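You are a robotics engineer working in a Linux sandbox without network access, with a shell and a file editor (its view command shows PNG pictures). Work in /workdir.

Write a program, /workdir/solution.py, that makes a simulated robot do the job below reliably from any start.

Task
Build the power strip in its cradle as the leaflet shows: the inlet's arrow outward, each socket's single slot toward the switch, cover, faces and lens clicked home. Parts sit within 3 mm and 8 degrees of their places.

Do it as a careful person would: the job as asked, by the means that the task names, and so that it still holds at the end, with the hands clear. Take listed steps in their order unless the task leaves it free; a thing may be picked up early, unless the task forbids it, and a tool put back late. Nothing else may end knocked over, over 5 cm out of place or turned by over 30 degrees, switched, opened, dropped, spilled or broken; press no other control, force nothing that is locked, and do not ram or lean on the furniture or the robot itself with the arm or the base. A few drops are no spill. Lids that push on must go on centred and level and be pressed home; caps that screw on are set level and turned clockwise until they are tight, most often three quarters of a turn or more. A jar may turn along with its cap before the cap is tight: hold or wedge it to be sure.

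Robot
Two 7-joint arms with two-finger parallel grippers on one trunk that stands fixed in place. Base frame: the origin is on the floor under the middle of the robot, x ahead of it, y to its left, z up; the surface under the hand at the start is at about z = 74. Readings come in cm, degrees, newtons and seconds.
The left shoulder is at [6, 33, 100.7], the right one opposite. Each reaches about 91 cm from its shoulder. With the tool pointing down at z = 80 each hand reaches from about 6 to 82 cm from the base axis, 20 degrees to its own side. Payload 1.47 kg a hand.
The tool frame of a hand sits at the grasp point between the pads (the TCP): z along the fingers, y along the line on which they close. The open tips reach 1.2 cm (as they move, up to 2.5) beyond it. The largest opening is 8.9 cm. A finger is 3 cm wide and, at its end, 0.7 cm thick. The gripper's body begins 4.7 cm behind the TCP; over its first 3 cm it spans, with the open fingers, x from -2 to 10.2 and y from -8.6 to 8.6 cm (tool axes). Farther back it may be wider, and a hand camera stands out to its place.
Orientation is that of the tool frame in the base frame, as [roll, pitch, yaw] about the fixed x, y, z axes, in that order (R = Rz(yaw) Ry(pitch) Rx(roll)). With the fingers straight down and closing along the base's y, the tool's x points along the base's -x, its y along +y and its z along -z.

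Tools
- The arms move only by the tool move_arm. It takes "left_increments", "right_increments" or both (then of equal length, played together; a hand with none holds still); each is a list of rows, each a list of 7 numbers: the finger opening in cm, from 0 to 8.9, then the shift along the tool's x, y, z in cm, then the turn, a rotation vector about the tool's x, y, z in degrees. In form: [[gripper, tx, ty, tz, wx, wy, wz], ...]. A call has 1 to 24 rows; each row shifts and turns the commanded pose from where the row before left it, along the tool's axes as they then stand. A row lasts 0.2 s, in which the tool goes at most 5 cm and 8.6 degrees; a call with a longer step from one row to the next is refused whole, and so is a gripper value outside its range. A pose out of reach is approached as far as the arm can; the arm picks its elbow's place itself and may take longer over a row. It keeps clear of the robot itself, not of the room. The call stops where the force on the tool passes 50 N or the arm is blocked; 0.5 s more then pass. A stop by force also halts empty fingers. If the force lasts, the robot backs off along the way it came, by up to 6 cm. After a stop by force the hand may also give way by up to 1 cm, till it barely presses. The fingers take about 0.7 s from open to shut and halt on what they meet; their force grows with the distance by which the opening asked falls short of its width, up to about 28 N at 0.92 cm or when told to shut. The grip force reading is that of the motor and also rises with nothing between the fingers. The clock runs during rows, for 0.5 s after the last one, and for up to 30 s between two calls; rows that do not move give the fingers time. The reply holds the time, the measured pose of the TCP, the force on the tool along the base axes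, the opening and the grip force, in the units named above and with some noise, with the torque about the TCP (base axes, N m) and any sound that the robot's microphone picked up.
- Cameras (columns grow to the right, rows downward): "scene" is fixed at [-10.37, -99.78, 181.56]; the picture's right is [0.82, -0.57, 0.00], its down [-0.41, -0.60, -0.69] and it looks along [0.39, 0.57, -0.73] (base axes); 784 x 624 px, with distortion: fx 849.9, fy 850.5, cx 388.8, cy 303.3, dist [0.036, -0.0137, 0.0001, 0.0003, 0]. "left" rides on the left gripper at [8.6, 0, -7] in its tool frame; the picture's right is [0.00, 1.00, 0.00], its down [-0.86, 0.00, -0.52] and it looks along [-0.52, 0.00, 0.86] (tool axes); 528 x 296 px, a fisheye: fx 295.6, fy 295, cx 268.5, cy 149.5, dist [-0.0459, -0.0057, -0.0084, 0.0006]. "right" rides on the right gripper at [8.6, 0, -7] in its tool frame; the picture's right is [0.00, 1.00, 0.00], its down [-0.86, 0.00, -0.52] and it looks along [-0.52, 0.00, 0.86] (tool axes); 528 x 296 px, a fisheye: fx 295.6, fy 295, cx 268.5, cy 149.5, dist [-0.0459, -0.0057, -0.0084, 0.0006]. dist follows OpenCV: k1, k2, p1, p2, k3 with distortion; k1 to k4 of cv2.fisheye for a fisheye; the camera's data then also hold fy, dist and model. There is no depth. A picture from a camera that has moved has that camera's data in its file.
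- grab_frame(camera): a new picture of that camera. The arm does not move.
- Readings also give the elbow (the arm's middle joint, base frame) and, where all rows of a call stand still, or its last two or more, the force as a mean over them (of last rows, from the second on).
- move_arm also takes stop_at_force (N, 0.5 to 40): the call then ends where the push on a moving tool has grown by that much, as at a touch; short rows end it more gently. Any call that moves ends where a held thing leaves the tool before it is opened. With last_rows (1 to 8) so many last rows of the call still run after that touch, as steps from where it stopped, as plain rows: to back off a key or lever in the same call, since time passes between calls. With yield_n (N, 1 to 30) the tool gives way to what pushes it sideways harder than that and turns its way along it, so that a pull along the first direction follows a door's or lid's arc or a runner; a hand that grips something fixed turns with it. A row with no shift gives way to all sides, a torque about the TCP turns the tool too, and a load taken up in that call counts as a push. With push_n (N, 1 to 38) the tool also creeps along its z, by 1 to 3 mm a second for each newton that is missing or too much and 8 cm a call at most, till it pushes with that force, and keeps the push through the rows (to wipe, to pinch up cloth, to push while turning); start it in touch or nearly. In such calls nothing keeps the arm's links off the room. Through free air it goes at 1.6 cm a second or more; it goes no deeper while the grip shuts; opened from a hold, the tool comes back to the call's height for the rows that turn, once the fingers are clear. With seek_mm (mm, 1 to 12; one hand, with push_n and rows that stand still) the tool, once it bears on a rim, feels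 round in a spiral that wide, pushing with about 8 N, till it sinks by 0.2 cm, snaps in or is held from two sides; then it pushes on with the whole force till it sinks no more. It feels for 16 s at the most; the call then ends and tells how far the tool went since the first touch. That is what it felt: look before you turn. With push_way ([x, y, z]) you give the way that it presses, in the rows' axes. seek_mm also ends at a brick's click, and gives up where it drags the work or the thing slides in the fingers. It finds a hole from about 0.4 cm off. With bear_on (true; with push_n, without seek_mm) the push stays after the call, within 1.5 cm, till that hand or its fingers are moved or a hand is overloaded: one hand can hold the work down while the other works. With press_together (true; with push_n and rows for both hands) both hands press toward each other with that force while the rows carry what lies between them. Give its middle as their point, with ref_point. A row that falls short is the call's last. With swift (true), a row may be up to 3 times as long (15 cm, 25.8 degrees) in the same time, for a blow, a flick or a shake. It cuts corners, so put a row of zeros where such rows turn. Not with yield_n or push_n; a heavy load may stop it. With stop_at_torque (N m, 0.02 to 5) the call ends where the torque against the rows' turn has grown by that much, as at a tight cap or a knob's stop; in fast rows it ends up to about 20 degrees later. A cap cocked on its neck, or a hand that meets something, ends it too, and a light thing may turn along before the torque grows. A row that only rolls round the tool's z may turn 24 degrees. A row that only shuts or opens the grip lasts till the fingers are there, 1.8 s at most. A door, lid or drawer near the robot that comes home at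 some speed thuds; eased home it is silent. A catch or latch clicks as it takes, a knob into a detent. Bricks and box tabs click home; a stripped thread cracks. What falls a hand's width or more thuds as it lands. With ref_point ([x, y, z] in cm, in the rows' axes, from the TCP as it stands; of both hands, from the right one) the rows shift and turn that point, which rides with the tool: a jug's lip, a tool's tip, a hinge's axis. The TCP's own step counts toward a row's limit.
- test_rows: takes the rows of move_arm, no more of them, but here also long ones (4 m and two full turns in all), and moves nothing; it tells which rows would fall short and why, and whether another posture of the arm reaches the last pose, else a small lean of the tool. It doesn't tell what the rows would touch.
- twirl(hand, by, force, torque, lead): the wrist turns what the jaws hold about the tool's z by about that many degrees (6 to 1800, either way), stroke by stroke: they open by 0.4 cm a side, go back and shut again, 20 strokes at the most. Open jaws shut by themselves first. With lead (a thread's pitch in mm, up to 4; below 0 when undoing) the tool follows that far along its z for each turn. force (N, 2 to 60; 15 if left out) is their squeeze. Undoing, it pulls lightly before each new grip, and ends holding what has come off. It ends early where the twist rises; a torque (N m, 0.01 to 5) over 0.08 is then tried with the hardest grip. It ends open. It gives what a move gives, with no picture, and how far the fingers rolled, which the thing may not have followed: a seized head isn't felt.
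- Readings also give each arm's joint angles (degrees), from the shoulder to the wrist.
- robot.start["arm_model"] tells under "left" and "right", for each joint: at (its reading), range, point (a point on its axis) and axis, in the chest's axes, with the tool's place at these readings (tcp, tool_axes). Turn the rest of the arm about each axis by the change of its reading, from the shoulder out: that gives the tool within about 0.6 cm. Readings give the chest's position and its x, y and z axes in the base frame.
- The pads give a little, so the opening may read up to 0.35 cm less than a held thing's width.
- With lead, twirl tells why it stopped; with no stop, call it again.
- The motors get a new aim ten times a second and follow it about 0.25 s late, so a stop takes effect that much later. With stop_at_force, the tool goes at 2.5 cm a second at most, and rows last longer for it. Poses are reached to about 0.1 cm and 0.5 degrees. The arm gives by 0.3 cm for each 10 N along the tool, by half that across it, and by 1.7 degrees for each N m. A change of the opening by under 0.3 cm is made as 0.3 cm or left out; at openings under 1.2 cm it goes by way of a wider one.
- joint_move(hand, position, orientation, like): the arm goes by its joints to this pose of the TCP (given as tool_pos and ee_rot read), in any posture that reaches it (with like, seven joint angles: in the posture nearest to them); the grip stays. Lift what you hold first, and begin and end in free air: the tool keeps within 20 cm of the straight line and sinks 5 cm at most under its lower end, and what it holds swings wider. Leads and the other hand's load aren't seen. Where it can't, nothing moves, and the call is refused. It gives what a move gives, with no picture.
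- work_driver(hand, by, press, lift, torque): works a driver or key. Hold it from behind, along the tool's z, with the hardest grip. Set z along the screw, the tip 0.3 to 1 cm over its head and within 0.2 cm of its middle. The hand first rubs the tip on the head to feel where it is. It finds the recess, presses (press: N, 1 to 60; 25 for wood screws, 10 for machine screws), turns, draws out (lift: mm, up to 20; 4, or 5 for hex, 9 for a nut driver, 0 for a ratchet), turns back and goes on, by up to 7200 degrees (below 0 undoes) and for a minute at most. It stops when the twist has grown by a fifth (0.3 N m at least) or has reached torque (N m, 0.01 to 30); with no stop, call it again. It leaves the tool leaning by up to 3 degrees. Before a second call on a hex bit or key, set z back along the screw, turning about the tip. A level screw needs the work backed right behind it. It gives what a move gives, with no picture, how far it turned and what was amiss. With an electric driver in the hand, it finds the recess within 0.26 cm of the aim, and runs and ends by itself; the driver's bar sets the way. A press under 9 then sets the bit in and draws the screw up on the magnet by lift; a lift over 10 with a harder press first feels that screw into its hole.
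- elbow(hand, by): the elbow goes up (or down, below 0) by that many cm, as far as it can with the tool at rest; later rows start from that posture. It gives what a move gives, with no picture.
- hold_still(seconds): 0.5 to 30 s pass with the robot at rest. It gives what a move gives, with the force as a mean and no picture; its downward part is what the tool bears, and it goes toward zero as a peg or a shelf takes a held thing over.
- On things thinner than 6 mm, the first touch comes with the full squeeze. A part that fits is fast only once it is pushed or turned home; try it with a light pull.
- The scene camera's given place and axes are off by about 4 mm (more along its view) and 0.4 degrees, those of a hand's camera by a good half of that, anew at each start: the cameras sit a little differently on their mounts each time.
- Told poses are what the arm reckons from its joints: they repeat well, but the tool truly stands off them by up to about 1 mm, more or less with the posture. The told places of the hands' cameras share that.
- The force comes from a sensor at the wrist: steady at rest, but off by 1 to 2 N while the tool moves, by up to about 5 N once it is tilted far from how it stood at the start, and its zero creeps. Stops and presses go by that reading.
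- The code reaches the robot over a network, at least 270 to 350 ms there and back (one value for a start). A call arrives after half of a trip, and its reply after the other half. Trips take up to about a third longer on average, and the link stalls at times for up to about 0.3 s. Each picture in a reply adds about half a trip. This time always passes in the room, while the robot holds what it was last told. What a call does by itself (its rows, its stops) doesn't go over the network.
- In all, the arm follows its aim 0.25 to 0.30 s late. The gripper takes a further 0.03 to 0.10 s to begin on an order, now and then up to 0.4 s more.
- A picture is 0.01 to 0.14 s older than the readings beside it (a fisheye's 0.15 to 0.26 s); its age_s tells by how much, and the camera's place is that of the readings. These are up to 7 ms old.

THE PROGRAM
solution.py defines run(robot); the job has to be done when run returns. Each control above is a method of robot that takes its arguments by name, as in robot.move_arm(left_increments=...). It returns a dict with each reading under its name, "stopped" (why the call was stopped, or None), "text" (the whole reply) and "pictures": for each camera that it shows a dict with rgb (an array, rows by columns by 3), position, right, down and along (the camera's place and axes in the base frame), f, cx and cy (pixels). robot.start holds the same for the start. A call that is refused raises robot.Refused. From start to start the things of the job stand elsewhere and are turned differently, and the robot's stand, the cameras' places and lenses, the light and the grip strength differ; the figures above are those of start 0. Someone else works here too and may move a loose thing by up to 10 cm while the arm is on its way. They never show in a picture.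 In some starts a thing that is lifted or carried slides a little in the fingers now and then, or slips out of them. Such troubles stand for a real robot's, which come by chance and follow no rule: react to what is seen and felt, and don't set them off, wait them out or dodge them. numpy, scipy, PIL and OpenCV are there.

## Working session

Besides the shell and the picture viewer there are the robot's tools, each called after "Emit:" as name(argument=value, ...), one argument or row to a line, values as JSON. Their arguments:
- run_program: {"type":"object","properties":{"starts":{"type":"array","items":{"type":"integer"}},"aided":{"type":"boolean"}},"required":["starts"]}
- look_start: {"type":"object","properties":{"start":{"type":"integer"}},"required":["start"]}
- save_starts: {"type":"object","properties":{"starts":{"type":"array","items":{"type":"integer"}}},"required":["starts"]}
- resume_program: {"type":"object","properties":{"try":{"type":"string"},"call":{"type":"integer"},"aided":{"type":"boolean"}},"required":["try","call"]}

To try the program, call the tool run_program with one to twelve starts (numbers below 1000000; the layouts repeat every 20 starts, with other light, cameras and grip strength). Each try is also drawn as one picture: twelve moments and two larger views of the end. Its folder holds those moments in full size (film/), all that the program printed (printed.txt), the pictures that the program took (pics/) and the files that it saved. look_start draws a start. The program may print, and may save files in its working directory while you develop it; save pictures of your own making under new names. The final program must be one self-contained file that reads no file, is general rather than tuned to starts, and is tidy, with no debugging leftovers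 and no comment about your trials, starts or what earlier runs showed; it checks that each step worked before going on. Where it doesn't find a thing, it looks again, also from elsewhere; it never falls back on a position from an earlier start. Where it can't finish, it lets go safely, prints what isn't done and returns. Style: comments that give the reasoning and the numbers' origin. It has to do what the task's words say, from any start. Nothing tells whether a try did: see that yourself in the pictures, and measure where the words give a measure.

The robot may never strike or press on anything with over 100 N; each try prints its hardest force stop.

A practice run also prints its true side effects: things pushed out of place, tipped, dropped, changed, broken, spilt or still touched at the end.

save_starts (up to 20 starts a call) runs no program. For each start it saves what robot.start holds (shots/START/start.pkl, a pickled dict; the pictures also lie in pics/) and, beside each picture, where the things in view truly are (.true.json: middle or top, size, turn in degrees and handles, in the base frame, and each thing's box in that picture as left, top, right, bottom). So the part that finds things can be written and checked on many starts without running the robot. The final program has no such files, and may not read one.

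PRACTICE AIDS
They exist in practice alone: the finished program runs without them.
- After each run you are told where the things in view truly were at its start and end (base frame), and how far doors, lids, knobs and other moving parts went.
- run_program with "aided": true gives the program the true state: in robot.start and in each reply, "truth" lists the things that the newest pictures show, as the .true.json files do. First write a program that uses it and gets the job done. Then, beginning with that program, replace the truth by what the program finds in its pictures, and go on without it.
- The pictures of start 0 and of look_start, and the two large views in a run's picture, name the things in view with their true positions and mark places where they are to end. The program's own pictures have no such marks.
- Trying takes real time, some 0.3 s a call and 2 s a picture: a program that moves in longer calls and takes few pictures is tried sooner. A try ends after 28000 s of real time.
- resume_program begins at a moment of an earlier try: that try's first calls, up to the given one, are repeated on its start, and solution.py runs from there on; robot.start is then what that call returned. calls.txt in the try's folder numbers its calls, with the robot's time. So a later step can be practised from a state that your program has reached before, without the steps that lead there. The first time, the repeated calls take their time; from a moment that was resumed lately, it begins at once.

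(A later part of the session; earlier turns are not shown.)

```bash
cd /workdir; cat src/e_arm.py src/f_bench.py
```

```text
# --------------------------------------------------------------------------------------------------
# The arms
# --------------------------------------------------------------------------------------------------

OPEN = 8.9


class Trouble(Exception):
    """A step did not work out; the text says how."""


class NoWay(Trouble):
    """A hand cannot get to where it was sent."""


class Slip(Trouble):
    def __init__(self, kind, where):
        super().__init__(f"the {kind.name} slipped out of the fingers")
        self.part, self.where = kind.part, where


class Kinematics:
    """One arm, from robot.start["arm_model"], used with its elbow straight up (third joint at 0)."""

    def __init__(self, start, hand):
        model = start["arm_model"][hand]
        chest = np.eye(4)
        chest[:3, :3] = np.array(start["chest axes"], float).T
        chest[:3, 3] = start["chest position"]
        self.at = np.array(model["at"], float)
        self.limits = np.array(model["range"], float)
        self.points = apply(chest, model["point"])
        self.axes = np.array(model["axis"], float) @ chest[:3, :3].T
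        self.axes /= norm(self.axes, axis=1, keepdims=True)
        self.tool = shift(*model["tcp"])
        self.tool[:3, :3] = Rotation.from_matrix(np.array(model["tool_axes"], float).T).as_matrix()
        self.tool = chest @ self.tool
        self.shoulder = self.points[0]

    def forward(self, q):
        """The tool's pose, and a point and the axis of each joint."""
        steps = Rotation.from_rotvec(self.axes * np.radians(q - self.at)[:, None]).as_matrix()
        T, points, axes = np.eye(4), np.zeros((7, 3)), np.zeros((7, 3))
        for i, step in enumerate(steps):
            points[i], axes[i] = apply(T, self.points[i]), T[:3, :3] @ self.axes[i]
            T[:3, 3] = points[i] - T[:3, :3] @ step @ self.points[i]
            T[:3, :3] = T[:3, :3] @ step
        return T @ self.tool, points, axes

    def azimuth(self, T):
        d = T[:3, 3] - self.shoulder
        return np.degrees(np.arctan2(d[1], d[0]))

    def solve(self, T):
        """Joint angles for the pose, or None (damped least squares from a half-bent arm)."""
        q = np.array([self.azimuth(T) * self.axes[0, 2], 0, 0, 100, 0, 80, 0.0])
        now, _, axes = self.forward(q)
        q[6] = wrap((heading(T) - heading(now)) * np.sign(axes[6, 2]))
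        for _ in range(20):
            now, points, axes = self.forward(q)
            error = np.r_[T[:3, 3] - now[:3, 3], 30 * cv2.Rodrigues(T[:3, :3] @ now[:3, :3].T)[0][:, 0]]
            if norm(error) < 0.05:
                return wrap(q)
            J = np.vstack([np.cross(axes, now[:3, 3] - points).T, 30 * axes.T])
            J[:, 2] = 0
            step = np.degrees(J.T @ np.linalg.solve(J @ J.T + 0.5 * np.eye(6), error))
            q += step * min(1.0, 25 / np.abs(step).max())
        return None

    def reaches(self, T, spare=1.0):
        """Whether all joints stay inside their range, with degrees to spare for a drifted elbow.

        The elbow is straight at 23 degrees, and the wrist would flip round where its bend passes 0. The
        robot halts a wrist that comes within some 9 cm of the line through its shoulders.
        """
        if abs(wrap(heading(T) - self.azimuth(T))) < 14 * spare:
            return False
        q, margins = self.solve(T), spare * np.array([10, 5, 0, 4, 10, 5, 17])
        if q is None or (q < self.limits[:, 0] + margins).any() or (q > self.limits[:, 1] - margins).any():
            return False
        ahead, aside, above = self.forward(q)[1][5] - self.shoulder * (1, 0, 1)
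        clear = ahead + np.clip(above - 12, 0, 5) > 11 + 3 * spare or abs(aside) > 52
        return clear and q[3] > 28 + 12 * spare and q[5] > 4 + 6 * spare


def reading_pose(reply, hand):
    T = shift(*reply[hand + "_tool_pos"])
    T[:3, :3] = Rotation.from_euler("xyz", reply[hand + "_ee_rot"], degrees=True).as_matrix()
    return T


def between(a, b, step=4.8):
    """Poses from a to b on a straight line, in steps that one row can take."""
    move, rotation = b[:3, 3] - a[:3, 3], untwist(inv(a) @ b)[3:]
    n = int(max(norm(move) / step, norm(rotation) / 8.2)) + 1
    return [shift(*(move * i / n)) @ a @ turn(*(rotation * i / n)) for i in range(1, n + 1)]


class Arm:
    def __init__(self, robot, hand):
        self.robot, self.hand = robot, hand
        self.side = 1 if hand == "left" else -1
        self.kinematics = Kinematics(robot.start, hand)
        self.lens = np.zeros(6)
        self.load = None  # (thing, its pose in the tool's frame) while the fingers hold it
        self.held_width = 0.0
        self.snapped = False  # whether a snap has been heard since the last grasp
        self.read(robot.start)
        self.aim, self.opening = self.pose, min(self.width, OPEN)
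        self.mount = inv(self.pose) @ told_pose(robot.start["pictures"][hand])

    def read(self, reply):
        self.reply, self.pose = reply, reading_pose(reply, self.hand)
        self.width = reply[self.hand + "_gripper_width"]
        self.force = np.array(reply[self.hand + "_wrist_force"], float)  #D
        self.snapped |= "snap" in str(reply.get("heard"))
        self.joints = np.array(reply[self.hand + "_joint angles"], float)

    def look(self):
        return View(self.robot.grab_frame(camera=self.hand)["pictures"][self.hand], self)

    def play(self, poses, **options):
        """Send the tool through the poses, one row each. Gives the reason if it was stopped."""
        steps = [untwist(inv(a) @ b) for a, b in zip([self.aim] + poses, poses)]
        for first in range(0, len(steps), 24):
            rows = [[float(v) for v in (self.opening, *step)] for step in steps[first:first + 24]]
            self.read(self.robot.move_arm(**{self.hand + "_increments": rows}, **options))
            self.aim = poses[first + len(rows) - 1]
            dbg_move(self, rows, options)  #D
            off = untwist(inv(self.pose) @ self.aim)
            stopped = self.reply["stopped"] or (norm(off[:3]) > 1.2 or norm(off[3:]) > 3) and "the arm fell short"
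            if stopped:
                break
        # Rows count from the commanded pose, which is not told. The arm leaves steps under 0.08 cm and
        # 0.5 degrees for later, so that much of the difference from the reading is still owed.
        if stopped and "stop_at_force" in options:
            self.aim = shift(z=self.pose[2, 3] - self.aim[2, 3]) @ self.aim
        elif stopped:
            self.aim = self.pose
        elif norm(steps[-1][:3]) > 0.1:
            self.aim = self.pose @ turn(*np.clip(off[3:], -0.4, 0.4))
        if self.load and (self.width < self.held_width - 0.25 or "left the tool" in str(stopped)):
            (thing, held), self.load, self.aim = self.load, None, self.pose
            raise Slip(thing.kind, (self.pose @ held)[:3, 3])
        return stopped

    def go(self, poses, **options):
        """The same where nothing should be in the way."""
        stopped = self.play(poses, **options)
        if stopped:
            raise Trouble(f"the {self.hand} hand was stopped: {stopped}")

    def rise(self, by):
        self.go(between(self.aim, shift(z=by) @ self.aim, 2.5))

    def grip(self, opening):
        self.opening = float(np.clip(opening, 0.0, OPEN))
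        self.play([self.aim])

    def sink(self, T, force, beyond=0.0, step=0.5):
        """Line up over T and go down to it, or beyond it, till the push has grown by force.

        Gives how far above T the tool is then.
        """
        over = shift(z=self.aim[2, 3] - T[2, 3] - 0.15) @ T
        self.play(between(self.aim, over) + between(over, shift(z=-beyond) @ T, step), stop_at_force=force)
        return self.pose[2, 3] - T[2, 3]

    def swing(self, T):
        """To the pose by the joints, which also puts the elbow back on top. For an empty hand, high up."""
        angles = Rotation.from_matrix(T[:3, :3]).as_euler("xyz", degrees=True)
        self.read(self.robot.joint_move(hand=self.hand, position=T[:3, 3].tolist(), orientation=angles.tolist(),
                                        like=self.kinematics.solve(T).tolist()))
        dbg("swing", self.hand, self.joints, self.reply["stopped"])  #D
        self.aim = self.pose

    def lift_elbow(self):
        """The elbow drifts sideways as the hand turns; on top it is clear of the table and the other arm."""
        if abs(self.joints[2]) > 35:
            self.read(self.robot.elbow(hand=self.hand, by=40.0))
            dbg("elbow", self.joints, (self.pose - self.aim)[:3, 3], self.reply["stopped"])  #D

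    @property
    def wound_up(self):
        """Where the upper arm passes the vertical, the first and third joints may turn far against each other."""
        return abs(self.joints[2]) > 80

    def course(self, a, b):
        """Poses from a to b along a straight line, turning the way round that the last joint allows.

        That joint is at its stop where the camera faces the shoulder, so the hand's heading is counted
        from there, 0 to 360, and changes evenly.
        """
        azimuth = self.kinematics.azimuth
        round_a, round_b = ((heading(T) - azimuth(T)) % 360 for T in (a, b))
        path = []
        for t in np.linspace(0, 1, int(norm((b - a)[:3, 3]) / 4.5 + abs(round_b - round_a) / 30) + 2)[1:]:
            T = shift(*(a + (b - a) * t)[:3, 3])
            lean = lean_of(a) + (lean_of(b) - lean_of(a)) * t
            T = b if t == 1 else tool_pose(T[:3, 3], azimuth(T) + round_a + (round_b - round_a) * t, lean)
            path += between(path[-1] if path else a, T)
        return path


# --------------------------------------------------------------------------------------------------
# What is known of the table
# --------------------------------------------------------------------------------------------------

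class Bench:
    CELL = 0.5
    SPOTS = np.dstack(np.meshgrid(np.arange(0, 125, CELL), np.arange(-100, 100, CELL), indexing="ij"))

    def __init__(self, level):
        self.level = level
        self.things = []
        self.bare = np.zeros(self.SPOTS.shape[:2], bool)  # where the table top has been seen
        self.stands = []  # tall things that are not of the kit, as shapes in the base frame
        self.upset = None  # the kind of part that may lie toppled, since one has fallen or gone missing

    def all_of(self, kind):
        return [t for t in self.things if t.kind.part is kind]

    def loose(self, kind):
        return [t for t in self.all_of(kind) if t.loose]

    def fixed(self):
        """The cradle and what has been built into it."""
        return [t for t in self.things if not t.loose]

    def note_table(self, view):
        top = TopView(view, self.level)
        uv = top.cast(np.insert(self.SPOTS, 2, self.level, axis=2)).astype(np.float32)
        self.bare |= cv2.remap(top.labels, uv, None, cv2.INTER_NEAREST) == TABLE

    def outline(self):
        """The corners of the table top, as cells of the map."""
        seen = cv2.morphologyEx(self.bare.astype(np.uint8), cv2.MORPH_OPEN, np.ones((5, 5)))
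        if not seen.any():
            raise Trouble("the table was not seen")
        return cv2.convexHull(cv2.findNonZero(seen))[:, 0]

    def over_table(self, thing):
        """A small part may lie half on the table's rim; a long thing found there is the rim itself."""
        row, column = (thing.middle[:2] - self.SPOTS[0, 0]) / self.CELL
        inward = cv2.pointPolygonTest(self.outline(), (column, row), True) * self.CELL
        return inward > (1.0 if thing.kind.long else -1.2)

    def top_view(self, view):
        columns, rows = self.outline().T
        return TopView(view, self.level, self.SPOTS[rows, columns])

    def note_all(self, views):
        """Start from a set of pictures. The table's outline comes first, since it tells what lies on it."""
        for view in views:
            self.note_table(view)
        for view in views:
            self.note(view)
        self.mark_stands()

    def note(self, view, afresh=None):
        """Bring the list of things up to date with a picture; afresh is one to be found anew in it."""
        self.note_table(view)
        top = self.top_view(view)
        doubted = []
        for thing in sorted(self.things, key=lambda t: t.loose):
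            distance, long = norm(thing.middle - top.eye), thing.kind.long
            if thing.loose and top.covers(thing):
                match = top.match(thing)
                if match.in_view > (0.3 if long else 0.9) and match.table > 0.45:
                    self.things.remove(thing)
                    dbg("gone", thing.kind.name, thing.middle, match[:-1])  #D
                    continue
                if not long and match.in_view > 0.99 and distance < (9 if thing is afresh else 0.75) * thing.seen_from:
                    self.things.remove(thing)
                    doubted.append(thing)
                    continue
            top.take(thing)
        self.look_on_rest(top)
        # Long things take long to look for, so that is done only while one is missing.
        kinds = [k for k in (CRADLE, SHELL, COVER, RAIL) if len(self.all_of(k)) < k.count]
        kinds += [RACK] * (RAIL in kinds and not self.all_of(REST))
        for thing in top.find(kinds + list(SMALL_KINDS) + (self.upset.toppled if self.upset else [])):
            self.add(thing, top)
        for old in doubted:
            new = min(self.things, key=lambda t: norm(t.middle - old.middle), default=None)
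            if new is None or norm(new.middle - old.middle) > 2:
                self.things.append(old)
            elif new.kind is old.kind and norm(new.middle - old.middle) < 0.6:
                new.might_be = old.might_be
        dbg_view("note", view, self.things)  #D

    def look_on_rest(self, top):
        """For rails in the rest's two slots, where they begin, and where one that slips may drop back."""
        for rest, T in itertools.product(self.all_of(REST), ON_REST):
            rail = Thing(RAIL, rest.pose @ T, norm(rest.middle - top.eye))
            if len(self.all_of(RAIL)) < RAIL.count and top.covers(rail):
                rail = fit_thing(rail, top.view)
                match = top.match(rail)
                if (match.in_view > 0.7 and match.table < 0.2 and shows(top.view, rail)
                        and all(norm(rail.middle - t.middle) > 3 for t in self.all_of(RAIL))):
                    self.things.append(rail)
                    top.take(rail)

    def add(self, thing, top):
        """Enter a find. Pieces of a long thing, or its shadow, may pass for a small part that cuts into it."""
        clash = [t for t in self.things if gap(t.kind.shape, t.pose, thing.kind.shape, thing.pose) < -0.15]
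        if thing.kind.long:
            self.things = [t for t in self.things if t not in clash or t.kind.long or not t.loose]
        elif any(t.kind.long for t in clash):
            return
        if thing.kind is RACK:
            self.things.append(Thing(REST, thing.pose, thing.seen_from))
            self.look_on_rest(top)
        elif self.over_table(thing) and all(norm(thing.middle - t.middle) > 1.2 for t in self.things):
            if self.upset and self.upset.toppled and self.upset.telltale & thing.kind.telltale:
                thing.might_be = self.upset
            self.things.append(thing)

    def identify(self, thing, views):
        """Put in the thing's place what pictures from all round show it to be, if anything."""
        self.things.remove(thing)
        top = self.top_view(views[0])
        for other in self.things:
            top.take(other)
        kinds = [k for k in [*SMALL_KINDS, RAIL, *thing.might_be.toppled]
                 if k.telltale & thing.might_be.telltale and k.long == thing.kind.long]
        guesses = [Thing(k, top.best_match(k, top.cast(thing.middle)).thing.pose) for k in kinds]
        guesses += [Thing(k, thing.pose) for k in dict.fromkeys(kinds + [thing.kind])]  # a sheen may spoil the colours
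        best = sharpened(guesses, [view.behind(self.things) for view in views])
        for v in views: dbg_view("identify", v, [best])  #D
        if shows(views[0].behind(self.things), best):
            self.things.append(best)

    def mark_stands(self):
        """Any large piece of the table that nothing of the kit accounts for is taken for the leaflet's stand.

        It gets the stand's 35 cm of height, and leans away from the robot by 14 degrees (the stand's is 17).
        """
        unknown = np.zeros(self.bare.shape, np.uint8)
        cv2.fillConvexPoly(unknown, self.outline(), 1)
        unknown[self.bare | grown(self.footprints(), 2)] = 0
        count, number = cv2.connectedComponents(cv2.morphologyEx(unknown, cv2.MORPH_OPEN, np.ones((15, 15))))
        self.stands = []
        for n in range(1, count):
            foot = self.SPOTS[number == n]
            hull = ConvexHull(foot)
            lengths = norm(np.diff(foot[hull.simplices], axis=1)[:, 0], axis=1)
            front = hull.equations[np.argmax(-lengths * hull.equations[:, 0])]
            foot = foot[hull.vertices]
            depth = -(foot @ front[:2] + front[2])
            crest = foot - np.maximum(35 * np.tan(np.radians(14)) - depth, 0)[:, None] * front[:2]
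            solid = np.vstack([np.insert(foot, 2, self.level, axis=1), np.insert(crest, 2, self.level + 35, axis=1)])
            self.stands.append(Shape([solid], step=1.0))
            dbg("stand", foot.tolist(), front)  #D

    def cells(self, points):
        return ((points[..., :2] - self.SPOTS[0, 0]) / self.CELL).round().astype(np.int32)

    def at(self, chart, points):
        """The values of a map under the points; those beyond it get its border's."""
        return chart[tuple(np.clip(self.cells(points), 0, np.array(chart.shape) - 1).T)]

    def footprints(self):
        covered = np.zeros(self.bare.shape, np.uint8)
        for thing in self.things:
            foot = self.cells(apply(thing.pose, np.vstack(thing.kind.shape.solids)))
            cv2.fillConvexPoly(covered, cv2.convexHull(foot[:, ::-1].copy()), 1)
        return covered > 0

    def table(self):
        """The map of bare table, without the specks in it."""
        return cv2.morphologyEx(self.bare.astype(np.uint8), cv2.MORPH_CLOSE, np.ones((3, 3)))

    def spaces(self):
        """The map of how far the nearest thing is, or the table's edge."""
        return cv2.distanceTransform(self.table() * ~self.footprints(), cv2.DIST_L2, 3) * self.CELL

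    def clear_for(self, kind, pose, but=None):
        """Whether such a thing would lie wholly on bare table there, 2 cm from all else."""
        return self.at(self.table(), apply(pose, kind.shape.points)).all() and self.room(kind.shape, pose, [but]) >= 2.0

    def room_to_stands(self, shape, pose):
        return min([2.0] + [gap(stand, np.eye(4), shape, pose) for stand in self.stands])

    def room(self, shape, pose, skip=()):
        """How far a shape at that pose is from the nearest thing, up to 2 cm."""
        points = apply(pose, shape.points)
        low = points[points[:, 2] < self.level + 8]  # nothing of the kit stands higher
        near = [t for t in self.things if t not in skip
                and norm(low - t.middle, axis=1).min(initial=99) < 0.75 * t.kind.length + 2]
        return min([self.room_to_stands(shape, pose)] + [gap(t.kind.shape, t.pose, shape, pose) for t in near])
```

```bash
cd /workdir; cat src/g_hands.py
```

```text
# --------------------------------------------------------------------------------------------------
# Moving the hands about over the table, and taking stock of it
# --------------------------------------------------------------------------------------------------

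TOUCH = 6.0  # newtons; the force reading is off by up to 2 while the tool moves
CLEAR = 7.0  # travelling height of the lowest point; the switch in the strip stands 5.5 cm high
DOWN = 31.0  # the lean at which a hand's camera looks straight down


class Hands:
    def __init__(self, robot):
        self.arms = [Arm(robot, "right"), Arm(robot, "left")]
        self.bench = Bench(74.0)  # the task's rough height, until a touch has measured it
        self.working = None  # the arm that is over the table; the other one waits at its side
        self.last_seen = {}  # for each kind of part, where to look first if one goes missing

    def bodies(self, arm, T):
        """The hand and what it holds, as (shape, pose), with the tool at T."""
        load = [(arm.load[0].kind.shape, T @ arm.load[1])] if arm.load else []
        return [(hand_shape(round(arm.opening if not load else arm.width, 1)), T)] + load

    def raised(self, arm, T, height=CLEAR):
        lowest = min(apply(pose, shape.points)[:, 2].min() for shape, pose in self.bodies(arm, T))
        return shift(z=max(0.0, self.bench.level + height - lowest)) @ T

    def route(self, arm, start, end):
        """A way between two raised poses, or None.

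        At either end the hand may move off to one side, and comes upright if it goes far. That gets it
        round the leaflet and the arm's own limits, and keeps a load over bare table rather than over the
        open strip and the other parts.
        """

        def room(T):
            return min(self.bench.room_to_stands(*body) for body in self.bodies(arm, T))

        def exits(T):
            steps = [apply(turn(z=way), (by, 0, 0)) for by in (7, 12, 20, 30) for way in range(0, 360, 45)]
            aside = [tool_pose(T[:3, 3] + d, heading(T), lean_of(T) * (norm(d) < 15)) for d in steps]
            return [T] + [self.raised(arm, pose) for pose in aside]

        @functools.lru_cache(None)
        def leg(i, j):
            """The poses from one stop to another, or None if the hand cannot go that way."""
            if i == j:
                return []
            if not all(arm.kinematics.reaches(stops[k]) for k in (i, j) if k not in (0, last)):
                return None
            path = arm.course(stops[i], stops[j])
            free = all(room(T) > need for T in path) and all(arm.kinematics.reaches(T, 0.3) for T in path[1::2])
            return path if free else None

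        @functools.lru_cache(None)
        def cost(i, j):
            line = np.linspace(stops[i][:2, 3], stops[j][:2, 3], 25)
            crowded = np.clip(2 - self.bench.at(spaces, line) / 3, 0, 1).mean()  # within 3 to 6 cm of something
            return (2 + norm(line[-1] - line[0]) * (1 + 4 * crowded * bool(arm.load))) * (i != j)

        need, spaces = min(1.5, room(start) - 0.15, room(end) - 0.15), self.bench.spaces()
        stops = exits(start) + exits(end)
        last = len(stops) // 2
        ways = [((0, i), (i, j), (j, last)) for i in range(last) for j in range(last, 2 * last)]
        for way in sorted(ways, key=lambda way: sum(cost(*pair) for pair in way)):
            if all(leg(*way[k]) is not None for k in (0, 2, 1)):
                return sum((leg(*pair) for pair in way), [])
            if leg.cache_info().currsize > 250:
                break
        return None

    def travel(self, arm, T):
        """To over T. One arm at a time works over the table, and one that has wound up unwinds at its side first."""
        if self.working not in (None, arm):
            self.park()
        elif arm.wound_up and not arm.load and norm((T - arm.aim)[:2, 3]) > 10:
            with contextlib.suppress(Trouble):
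                self.park()
        self.working = arm
        self.cross(arm, T)

    def cross(self, arm, T):
        """Straight up, then across to over T."""
        start = self.raised(arm, arm.aim)
        if start[2, 3] > arm.aim[2, 3] + 0.3:
            arm.go(between(arm.aim, start, 2.5))
        path = self.route(arm, arm.aim, self.raised(arm, T))
        if path is None:
            raise NoWay(f"there is no free way for the {arm.hand} hand")
        start = arm.aim
        stopped = arm.play(path)
        arm.lift_elbow()
        if stopped:
            arm.go(arm.course(arm.aim, start))
            raise Trouble(f"the {arm.hand} hand was stopped: {stopped}")

    def waiting_pose(self, arm):
        spot = arm.kinematics.shoulder + (27, 17 * arm.side, 0)
        return tool_pose((spot[0], spot[1], self.bench.level + 32), arm.kinematics.azimuth(shift(*spot)) + 180)

    def park(self):
        arm = self.working
        if arm:
            self.cross(arm, self.waiting_pose(arm))
            if arm.wound_up:
                with contextlib.suppress(arm.robot.Refused):
                    arm.swing(self.waiting_pose(arm))
        self.working = None

    def look_from(self, arm, T):
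        self.travel(arm, T)
        if arm.aim[2, 3] > T[2, 3] + 0.5 and arm.sink(T, TOUCH) > 0.4:
            raise Trouble("the hand met something on its way down to look")
        return arm.look()

    def viewpoint(self, arm, point, distance, around, lean):
        """The tool's pose that has the point in the middle of the picture, or None if it cannot be there.

        around is the hand's heading, counted from where its camera is on the shoulder's side.
        """
        T = tool_pose((0, 0, 0), arm.kinematics.azimuth(shift(*point)) + around, lean)
        T = shift(*(point - apply(T @ arm.mount, (0, 0, distance)))) @ T
        free = self.bench.room(hand_shape(OPEN), T) > 1.5
        return T if free and arm.kinematics.reaches(T) and arm.kinematics.reaches(self.raised(arm, T)) else None

    def survey(self):
        """Pictures straight down from 48 cm, where the fingertips pass over anything up to 35 cm high."""
        views = []
        for arm in self.arms:
            arm.opening = OPEN
            arm.rise(max(0.0, self.bench.level + 38 - arm.pose[2, 3]))
        for arm in sorted(self.arms, key=lambda a: -a.side * a.pose[1, 3]):
            arm.swing(shift(z=6) @ self.waiting_pose(arm))
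        for arm in self.arms[::-1]:
            # The fingers hide the near third of a picture, so one covers 32 cm along x and 80 along y.
            for x, y in ([(x, 27) for x in (27, 47, 67)] if arm.side > 0 else
                         [(x, -42) for x in (27, 47, 67)] + [(x, -10) for x in (67, 47, 27)]):
                point = np.array([x, y, self.bench.level])
                around = 180 - arm.kinematics.azimuth(shift(*point))
                T = self.viewpoint(arm, point, 48, around, DOWN if x > 30 else 15)
                if T is not None:
                    views.append(self.look_from(arm, T))
        self.bench.note_all(views)
        return views

    def look_at(self, point, distance, yaws, leans):
        """A picture with the point in its middle, by the nearer hand if it can; None if neither can."""
        arms = sorted(self.arms, key=lambda a: norm(a.kinematics.shoulder - point) - 15 * (a is self.working))
        for arm, lean, yaw in itertools.product(arms, leans, yaws):
            T = self.viewpoint(arm, point, distance, yaw - arm.kinematics.azimuth(shift(*point)), lean)
            if T is not None:
                arm.opening = OPEN
                with contextlib.suppress(NoWay):
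                    return self.look_from(arm, T)
        return None

    def resolve_doubts(self):
        """From one side a toppled part may be a plain box, so it is looked at over all four corners."""
        for thing in [t for t in self.bench.things if t.might_be]:
            yaws = sorted((heading(thing.pose) + np.array([45, 135, 225, 315])) % 360)
            views = [self.look_at(thing.middle, 16 + 8 * thing.kind.long, [yaw], (-10, 5, 20)) for yaw in yaws]
            if any(views):
                self.bench.identify(thing, list(filter(None, views)))
            thing.might_be, thing.seen_from = None, 0.0  # if out of reach, it is taken for what it seems

    def look_on_table(self, kind, spot):
        view = self.look_at(np.append(spot, self.bench.level), 30 + 8 * kind.long,
                            (180, 150, 210, 120, 240, 60, 300), (DOWN, 0, 55))
        if view:
            self.bench.note(view)
            self.resolve_doubts()

    def look_on_things(self, part, spot):
        """For a small part that has fallen on the strip or leans on something: from above and from all round."""
        point = np.append(spot, self.bench.level)
        views = [self.look_at(point + (0, 0, 2), 26, [yaw], (DOWN, 15)) for yaw in (180, 90)]
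        views += [self.look_at(point + (0, 0, 2), 20, [yaw], (5, 20)) for yaw in (45, 135, 225, 315)]
        views = list(filter(None, views))
        if len(views) > 2:
            self.bench.things += filter(None, [find_stray(part, views, point, self.bench.things)])
        for v in views: dbg_view("stray", v, self.bench.things)  #D

    def search(self, kind, near):
        """Look for one more thing of the kind: round a place, then in ever wider rings, then along the strip."""
        known, self.bench.upset, near = len(self.bench.all_of(kind)), kind, near[:2]
        grid = sorted(itertools.product((32, 50, 68, 82), range(-70, 71, 20)), key=lambda spot: norm(spot - near))
        looks = [(self.look_on_table, spot) for spot in [near, near - (8, 0), near + (8, 0), *grid]]
        looks.insert(7, (self.look_on_things, near))
        for cradle, x in itertools.product(self.bench.all_of(CRADLE), (-9, 9)):
            looks.append((self.look_on_things, apply(cradle.pose, (x, 0, 0))[:2]))
        for look, spot in looks:
            if look == self.look_on_table or kind.small:
                look(kind, spot)
            if len(self.bench.all_of(kind)) > known:
                return
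        raise Trouble(f"no {kind.name} was found")

    def touch_level(self, arm, cradle):
        """The table's height, from a touch of the shut fingertips on the cradle's plate."""
        spot = apply(cradle.pose, (-6, 0, PLATE + tip_reach(0)))
        T = tool_pose(spot, arm.kinematics.azimuth(shift(*spot)) + 180)
        arm.opening = 0.0
        self.travel(arm, T)
        arm.sink(shift(z=1.0) @ T, TOUCH)
        high = arm.sink(T, 3.0, beyond=1.0, step=0.1)
        dbg("level", arm.hand, high, arm.force)  #D
        arm.rise(3.0)
        arm.opening = OPEN
        if abs(high) > 0.8:
            raise Trouble("the cradle's plate was not felt")
        return self.bench.level + high

    def calibrate(self, arm, cradle, views):
        """Find how the camera truly sits on the hand, from the cradle seen from several sides and heights."""
        views = [v for v in views if v.arm is arm]
        for end, rounds in ((-14, (90, 180, 270)), (14, (240, 120))):
            for around in rounds:
                T = self.viewpoint(arm, apply(cradle.pose, (end, 0, PLATE)), 15.5, around, 0)
                if T is not None:
                    with contextlib.suppress(NoWay):
                        views.append(self.look_from(arm, T))

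        def placed(x):
            return cradle.moved([x[6], x[7], 0, 0, 0, x[8]])

        terms = [(v, CRADLE.shape, lambda x, told=v.told: inv(told @ twist(x[:6])) @ placed(x)) for v in views]
        x, fit = fit_edges(terms, [0.3] * 6 + [0.5, 0.5, 1.0])  # the task puts the mounting within 3 mm, 0.3 degrees
        arm.lens, cradle.pose = x[:6], placed(x)
        dbg("calibrated", arm.hand, x, fit, len(views), cradle.pose[:3, 3], heading(cradle.pose))  #D
        for v in views: dbg_view("cal", v, [cradle])  #D

    def take_stock(self):
        """Find everything, then measure the table's height and the cameras, and go over the pictures again."""
        views = self.survey()
        if not self.bench.all_of(CRADLE):
            self.search(CRADLE, np.array([50.0, 0.0]))
        cradle = self.bench.all_of(CRADLE)[0]
        level = self.touch_level(self.arms[0], cradle)
        cradle.pose = shift(z=level - self.bench.level) @ cradle.pose
        for arm in self.arms[::-1]:
            self.calibrate(arm, cradle, views)
        self.bench = Bench(level)
        self.bench.things.append(cradle)
        self.bench.note_all(views)
        dbg_things(self.bench.things)  #D
        return cradle
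```

```bash
cd /workdir; cat src/h_plan.py
```

```text
# --------------------------------------------------------------------------------------------------
# Choosing a hand and a grasp
# --------------------------------------------------------------------------------------------------

# A way to end a move: with this grasp (the tool's pose in the part's frame) the part can be brought to goal.
Ending = collections.namedtuple("Ending", "cost arm grasp width goal action")
Plan = collections.namedtuple("Plan", Ending._fields + ("thing", "opening"))
RELEASE = 0.7  # how much the fingers open to let go
STEEP = 63.0  # the most that the hand can lean with its tips on the table and its body clear of it
MIDDLE = np.array([45.0, 0.0])  # between the shoulders, where both hands reach well


def grasp_pose(kind, grip, flip, lean):
    """The tool's pose in the part's frame, with the part in the middle of the piece of pad that reaches it."""
    angle, width, height, along = grip
    side, tilt = (1 if lean >= 0 else -1), np.radians(max(abs(lean), 0.01))
    half = min(kind.shape.high[2] - height, 2.5) / 2
    middle = (min(half / np.tan(tilt), 3 / np.cos(tilt) - half * np.tan(tilt)) - half * np.tan(tilt)) / 2
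    return (shift(along) @ turn(z=angle + flip) @ shift(side * middle, 0, height) @ turn(y=180 + lean)
            @ shift(1.5 * side, 0, -tip_reach(width)))


def lowest(shape, pose):
    return apply(pose, np.vstack(shape.solids))[:, 2].min()


class Planner(Hands):
    def __init__(self, robot):
        super().__init__(robot)
        self.tried = []  # the plans begun in the present step

    def shunned(self, alike):
        """The cost of trying yet again what has been tried twice."""
        return 2.0 * max(0, sum(map(alike, self.tried)) - 1)

    def shunned_grasp(self, arm, grasp):
        return self.shunned(lambda old: old.arm is arm and np.allclose(old.grasp, grasp))

    def hand_room(self, arm, T, opening, thing=None):
        """The room round the hand at T and on its way down to there; below zero if it cannot be there."""
        if not (arm.kinematics.reaches(T) and arm.kinematics.reaches(shift(z=CLEAR) @ T)):
            return -1.0
        return self.bench.room(hand_shape(round(opening, 1)), T, [thing])

    def free_spots(self, near, kind):
        """Places on bare table, 4 cm apart, the nearest first."""
        spots = Bench.SPOTS[::8, ::8][self.bench.spaces()[::8, ::8] > 3.5 + kind.long]
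        return np.insert(spots[np.argsort(norm(spots - near[:2], axis=1))], 2, self.bench.level, axis=1)

    def insertions(self, kind, target):
        """The endings that put the part in its place."""
        found, leans = [], (0, 8, -8, 16, -16)
        for lean, arm, (n, grip), flip in itertools.product(leans, self.arms, enumerate(kind.grips), (0, 180)):
            grasp = grasp_pose(kind, grip, flip, lean)
            goals = [target @ turn(z=360 * i / kind.turns) for i in range(kind.turns)]
            goals = [g for g in goals if self.hand_room(arm, g @ grasp, grip[1] + RELEASE) > 0.03]
            if goals:
                # The more the camera faces away from the shoulder, the freer the wrist.
                goal = max(goals, key=lambda g: abs(wrap(heading(g @ grasp) - arm.kinematics.azimuth(g))))
                cost = 0.2 * abs(lean) + 0.3 * n * (kind is not LENS) + 0.5 * (arm is not self.working)
                found.append(Ending(cost + self.shunned_grasp(arm, grasp), arm, grasp, grip[1], goal, "insert"))
        return found

    def tippings(self, kind):
        """The endings that turn a toppled part by a quarter toward its feet.

        It is taken with the hand leaning back, and set down with the hand leaning steeply forward. The
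        pad's lower corner is put 0.25 cm short of the side that comes down, so that it stays off the
        table. A pad leaning back far would miss a small part, which therefore falls the last 14 degrees.
        """
        found = []
        for arm, (angle, width, height, _) in itertools.product(self.arms, kind.grips):
            length = kind.size[angle // 90 % 2]
            lean = -25 if length > 2.5 else -13
            corner = shift(length / 2 - 0.25, 0, min(height, 0.4) + 3 * np.sin(np.radians(-lean)))
            grasp = turn(z=angle) @ corner @ turn(y=180 + lean) @ shift(1.5, 0, -tip_reach(width))
            for spot, around in itertools.product(self.free_spots(MIDDLE, kind)[:80], (90, 270, 120, 240)):
                goal = tool_pose((0, 0, 0), arm.kinematics.azimuth(shift(*spot)) + around, STEEP) @ inv(grasp)
                goal = shift(*spot - (*apply(goal, kind.middle)[:2], lowest(kind.shape, goal))) @ goal
                if self.hand_room(arm, goal @ grasp, width + RELEASE) > 1.0 and self.bench.clear_for(kind, goal):
                    found.append(Ending(0.0, arm, grasp, width, goal, "tip"))
                    break
        return found

    def taker(self, giver, rail, insertions):
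        """How the other hand can take the rail out of the giver's fingers to its place, or None."""
        for ending in sorted(insertions, key=lambda e: e.cost):
            for pose in (rail, rail @ turn(z=180)):
                T = pose @ ending.grasp
                if (ending.arm is not giver.arm and self.hand_room(ending.arm, T, 2.2) > 1.0
                        and gap(hand_shape(2.2), T, hand_shape(giver.width), giver.goal @ giver.grasp) > 1.0):
                    return Plan(*ending, Thing(RAIL, pose), 2.2)
        return None

    def handovers(self, kind, insertions):
        """The endings for a rail that lies flat: no hand can both get it off the table and stand it up.

        One hand takes it near an end and rolls over till it is on edge, with the wrist out to its own
        side, high enough for the hand's 8.6 cm of half width to clear the strip.
        """
        found = []
        for arm in self.arms:
            grasp = grasp_pose(kind, (0, kind.size[1], 0.1, 7.5 * arm.side), 90 + 90 * arm.side, 0)
            for spot in self.free_spots(MIDDLE, kind)[:40]:
                level = tool_pose(spot + (7.5, 0, 16), 180)
                rolled = [level @ turn(x=-arm.side * a) for a in (0, 40, 80, 90)]
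                ending = Ending(0.0, arm, grasp, kind.size[1], rolled[-1] @ inv(grasp), "hand over")
                if (all(self.hand_room(arm, T, OPEN) > 1.5 for T in rolled[:-1])
                        and self.taker(ending, ending.goal @ kind.lie, insertions)):
                    found.append(ending)
                    break
        return found

    def pick_plan(self, thing, ending):
        """The ending with the way to take the thing up for it, or None."""
        for spare, cost in ((1.8, 0.0), (0.9, 1.0)):
            opening = ending.width + spare
            room = self.hand_room(ending.arm, thing.pose @ ending.grasp, opening, thing)
            if room > 0.1 and thing.kind.stray:  # as the fingers shut they reach deeper, and must catch nothing else
                room = min(room, self.hand_room(ending.arm, thing.pose @ ending.grasp, ending.width, thing))
            if room > 0.1:
                return Plan(ending.cost + cost + 4 * max(0.0, 0.6 - room), *ending[1:], thing, opening)
        return None

    def direct_plan(self, thing, endings, limit=np.inf):
        """The cheapest way to carry the thing straight to one of the endings, or None."""
        best = None
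        for ending in sorted(endings, key=lambda e: e.cost):
            plan = ending.cost < limit and self.pick_plan(thing, ending)
            if plan and plan.cost < limit:
                best, limit = plan, plan.cost
        return best

    def any_picks(self, thing):
        """The six easiest ways to take the thing up at all.

        In a tight place a small one may be taken askew (it then turns between the pads), by one edge of
        the pads, or by its top.
        """
        kind, picks, small = thing.kind, [], thing.kind.small
        # How far the tips go below its top, and what that costs. A stray's top may be a mere corner.
        depths = {2.0: 0, 1.3: 0.6, 0.8: 2.5, 0.5: 4} if kind.stray else {2.0: 0, 0.75: 1} if small else {2.0: 0}
        ways = [(0.1 * abs(lean) + 0.15 * abs(skew) + 2 * abs(aside) + depths[depth], lean, skew, aside, depth)
                for lean in (0, 10, -10, 20, -20, 30, -30, 40, 50) for skew in (0, 20, -20, 40, -40)[:1 + 4 * small]
                for aside in (0, 1, -1)[:1 + 2 * (small and abs(lean) < 20)] for depth in depths]
        for cost, lean, skew, aside, depth in sorted(ways):
            for arm, grip, flip in itertools.product(self.arms, kind.grips + kind.spare_grips, (0, 180)):
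                angle, width, height, along = grip
                height = min(max(0.25, kind.size[2] - depth), height if depth == 2.0 else np.inf)
                grasp = grasp_pose(kind, (angle + skew, width, height, along), flip, lean)
                grasp = shift(*apply(turn(z=angle + skew), (aside, 0, 0))) @ grasp
                width = width * np.cos(np.radians(skew)) + kind.size[angle // 90 % 2] * abs(np.sin(np.radians(skew)))
                edgewise = kind.stray and angle and np.abs(kind.lie[0, :3]).max() < 0.9  # the pads would meet edges
                total = cost + 3 * edgewise + self.shunned_grasp(arm, grasp)
                picks += filter(None, [self.pick_plan(thing, Ending(total, arm, grasp, width, None, "set down"))])
            if sum(p.cost < cost + 3.5 for p in picks) > 3:
                break
        return sorted(picks, key=lambda p: p.cost)[:6]

    def relay_plan(self, thing, endings=None):
        """A way to set the thing down on a free place (from which it can go on to the endings), or None."""
        kind, picks = thing.kind, self.any_picks(thing)
        for spot in self.free_spots(MIDDLE, kind)[:(120 if endings is None else 40) * bool(picks and endings != [])]:
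            for pick, angle in itertools.product(picks, (0, 45, -45, 90, -90, 180)):
                swept = pick.arm.kinematics.azimuth(shift(*spot)) - pick.arm.kinematics.azimuth(thing.pose)
                goal = shift(*spot) @ turn(z=heading(thing.pose) + angle + swept * kind.small)
                if (self.bench.clear_for(kind, goal, thing)
                        and self.hand_room(pick.arm, goal @ pick.grasp, pick.width + RELEASE, thing) > 0.8):
                    was, thing.pose = thing.pose, goal
                    onward = endings is None or self.direct_plan(thing, endings, min(e.cost for e in endings) + 1.3)
                    thing.pose = was
                    if onward:
                        return pick._replace(goal=goal)
        return None

    def neighbours(self, thing):
        """The loose parts that leave a finger no room beside the thing, the nearest first."""
        gaps = {t: gap(t.kind.shape, t.pose, thing.kind.shape, thing.pose) for t in self.bench.things
                if t.loose and t.kind.grips and t is not thing}
        return sorted((t for t in gaps if gaps[t] < 2.0), key=gaps.get)

    def plan(self, part, insertions):
        """The next move toward getting one part of this kind into its place. Toppled ones come first."""
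        things = self.bench.loose(part)
        kind = next((t.kind for t in things if t.kind is not part), part)
        things = [t for t in things if t.kind is kind]
        if kind.stray:
            endings = None
        elif kind is part:
            endings = insertions
        else:
            endings = self.handovers(kind, insertions) if part is RAIL else self.tippings(kind)
        direct = filter(None, (self.direct_plan(t, endings or []) for t in things))
        relays = filter(None, itertools.chain((self.relay_plan(t, endings) for t in things),
                                              (self.relay_plan(n) for t in things for n in self.neighbours(t))))
        plan = min(direct, key=lambda p: p.cost + self.shunned(lambda old: norm(old.thing.middle - p.thing.middle) < 2),
                   default=None) or next(relays, None)
        if plan is None:  # perhaps it was seen wrongly: it will be looked for anew
            self.bench.things = [t for t in self.bench.things if t not in things]
            self.last_seen[part] = things[0].middle
            raise Trouble(f"no hand can get at the {kind.name}")
        self.tried.append(plan)
        return plan
```

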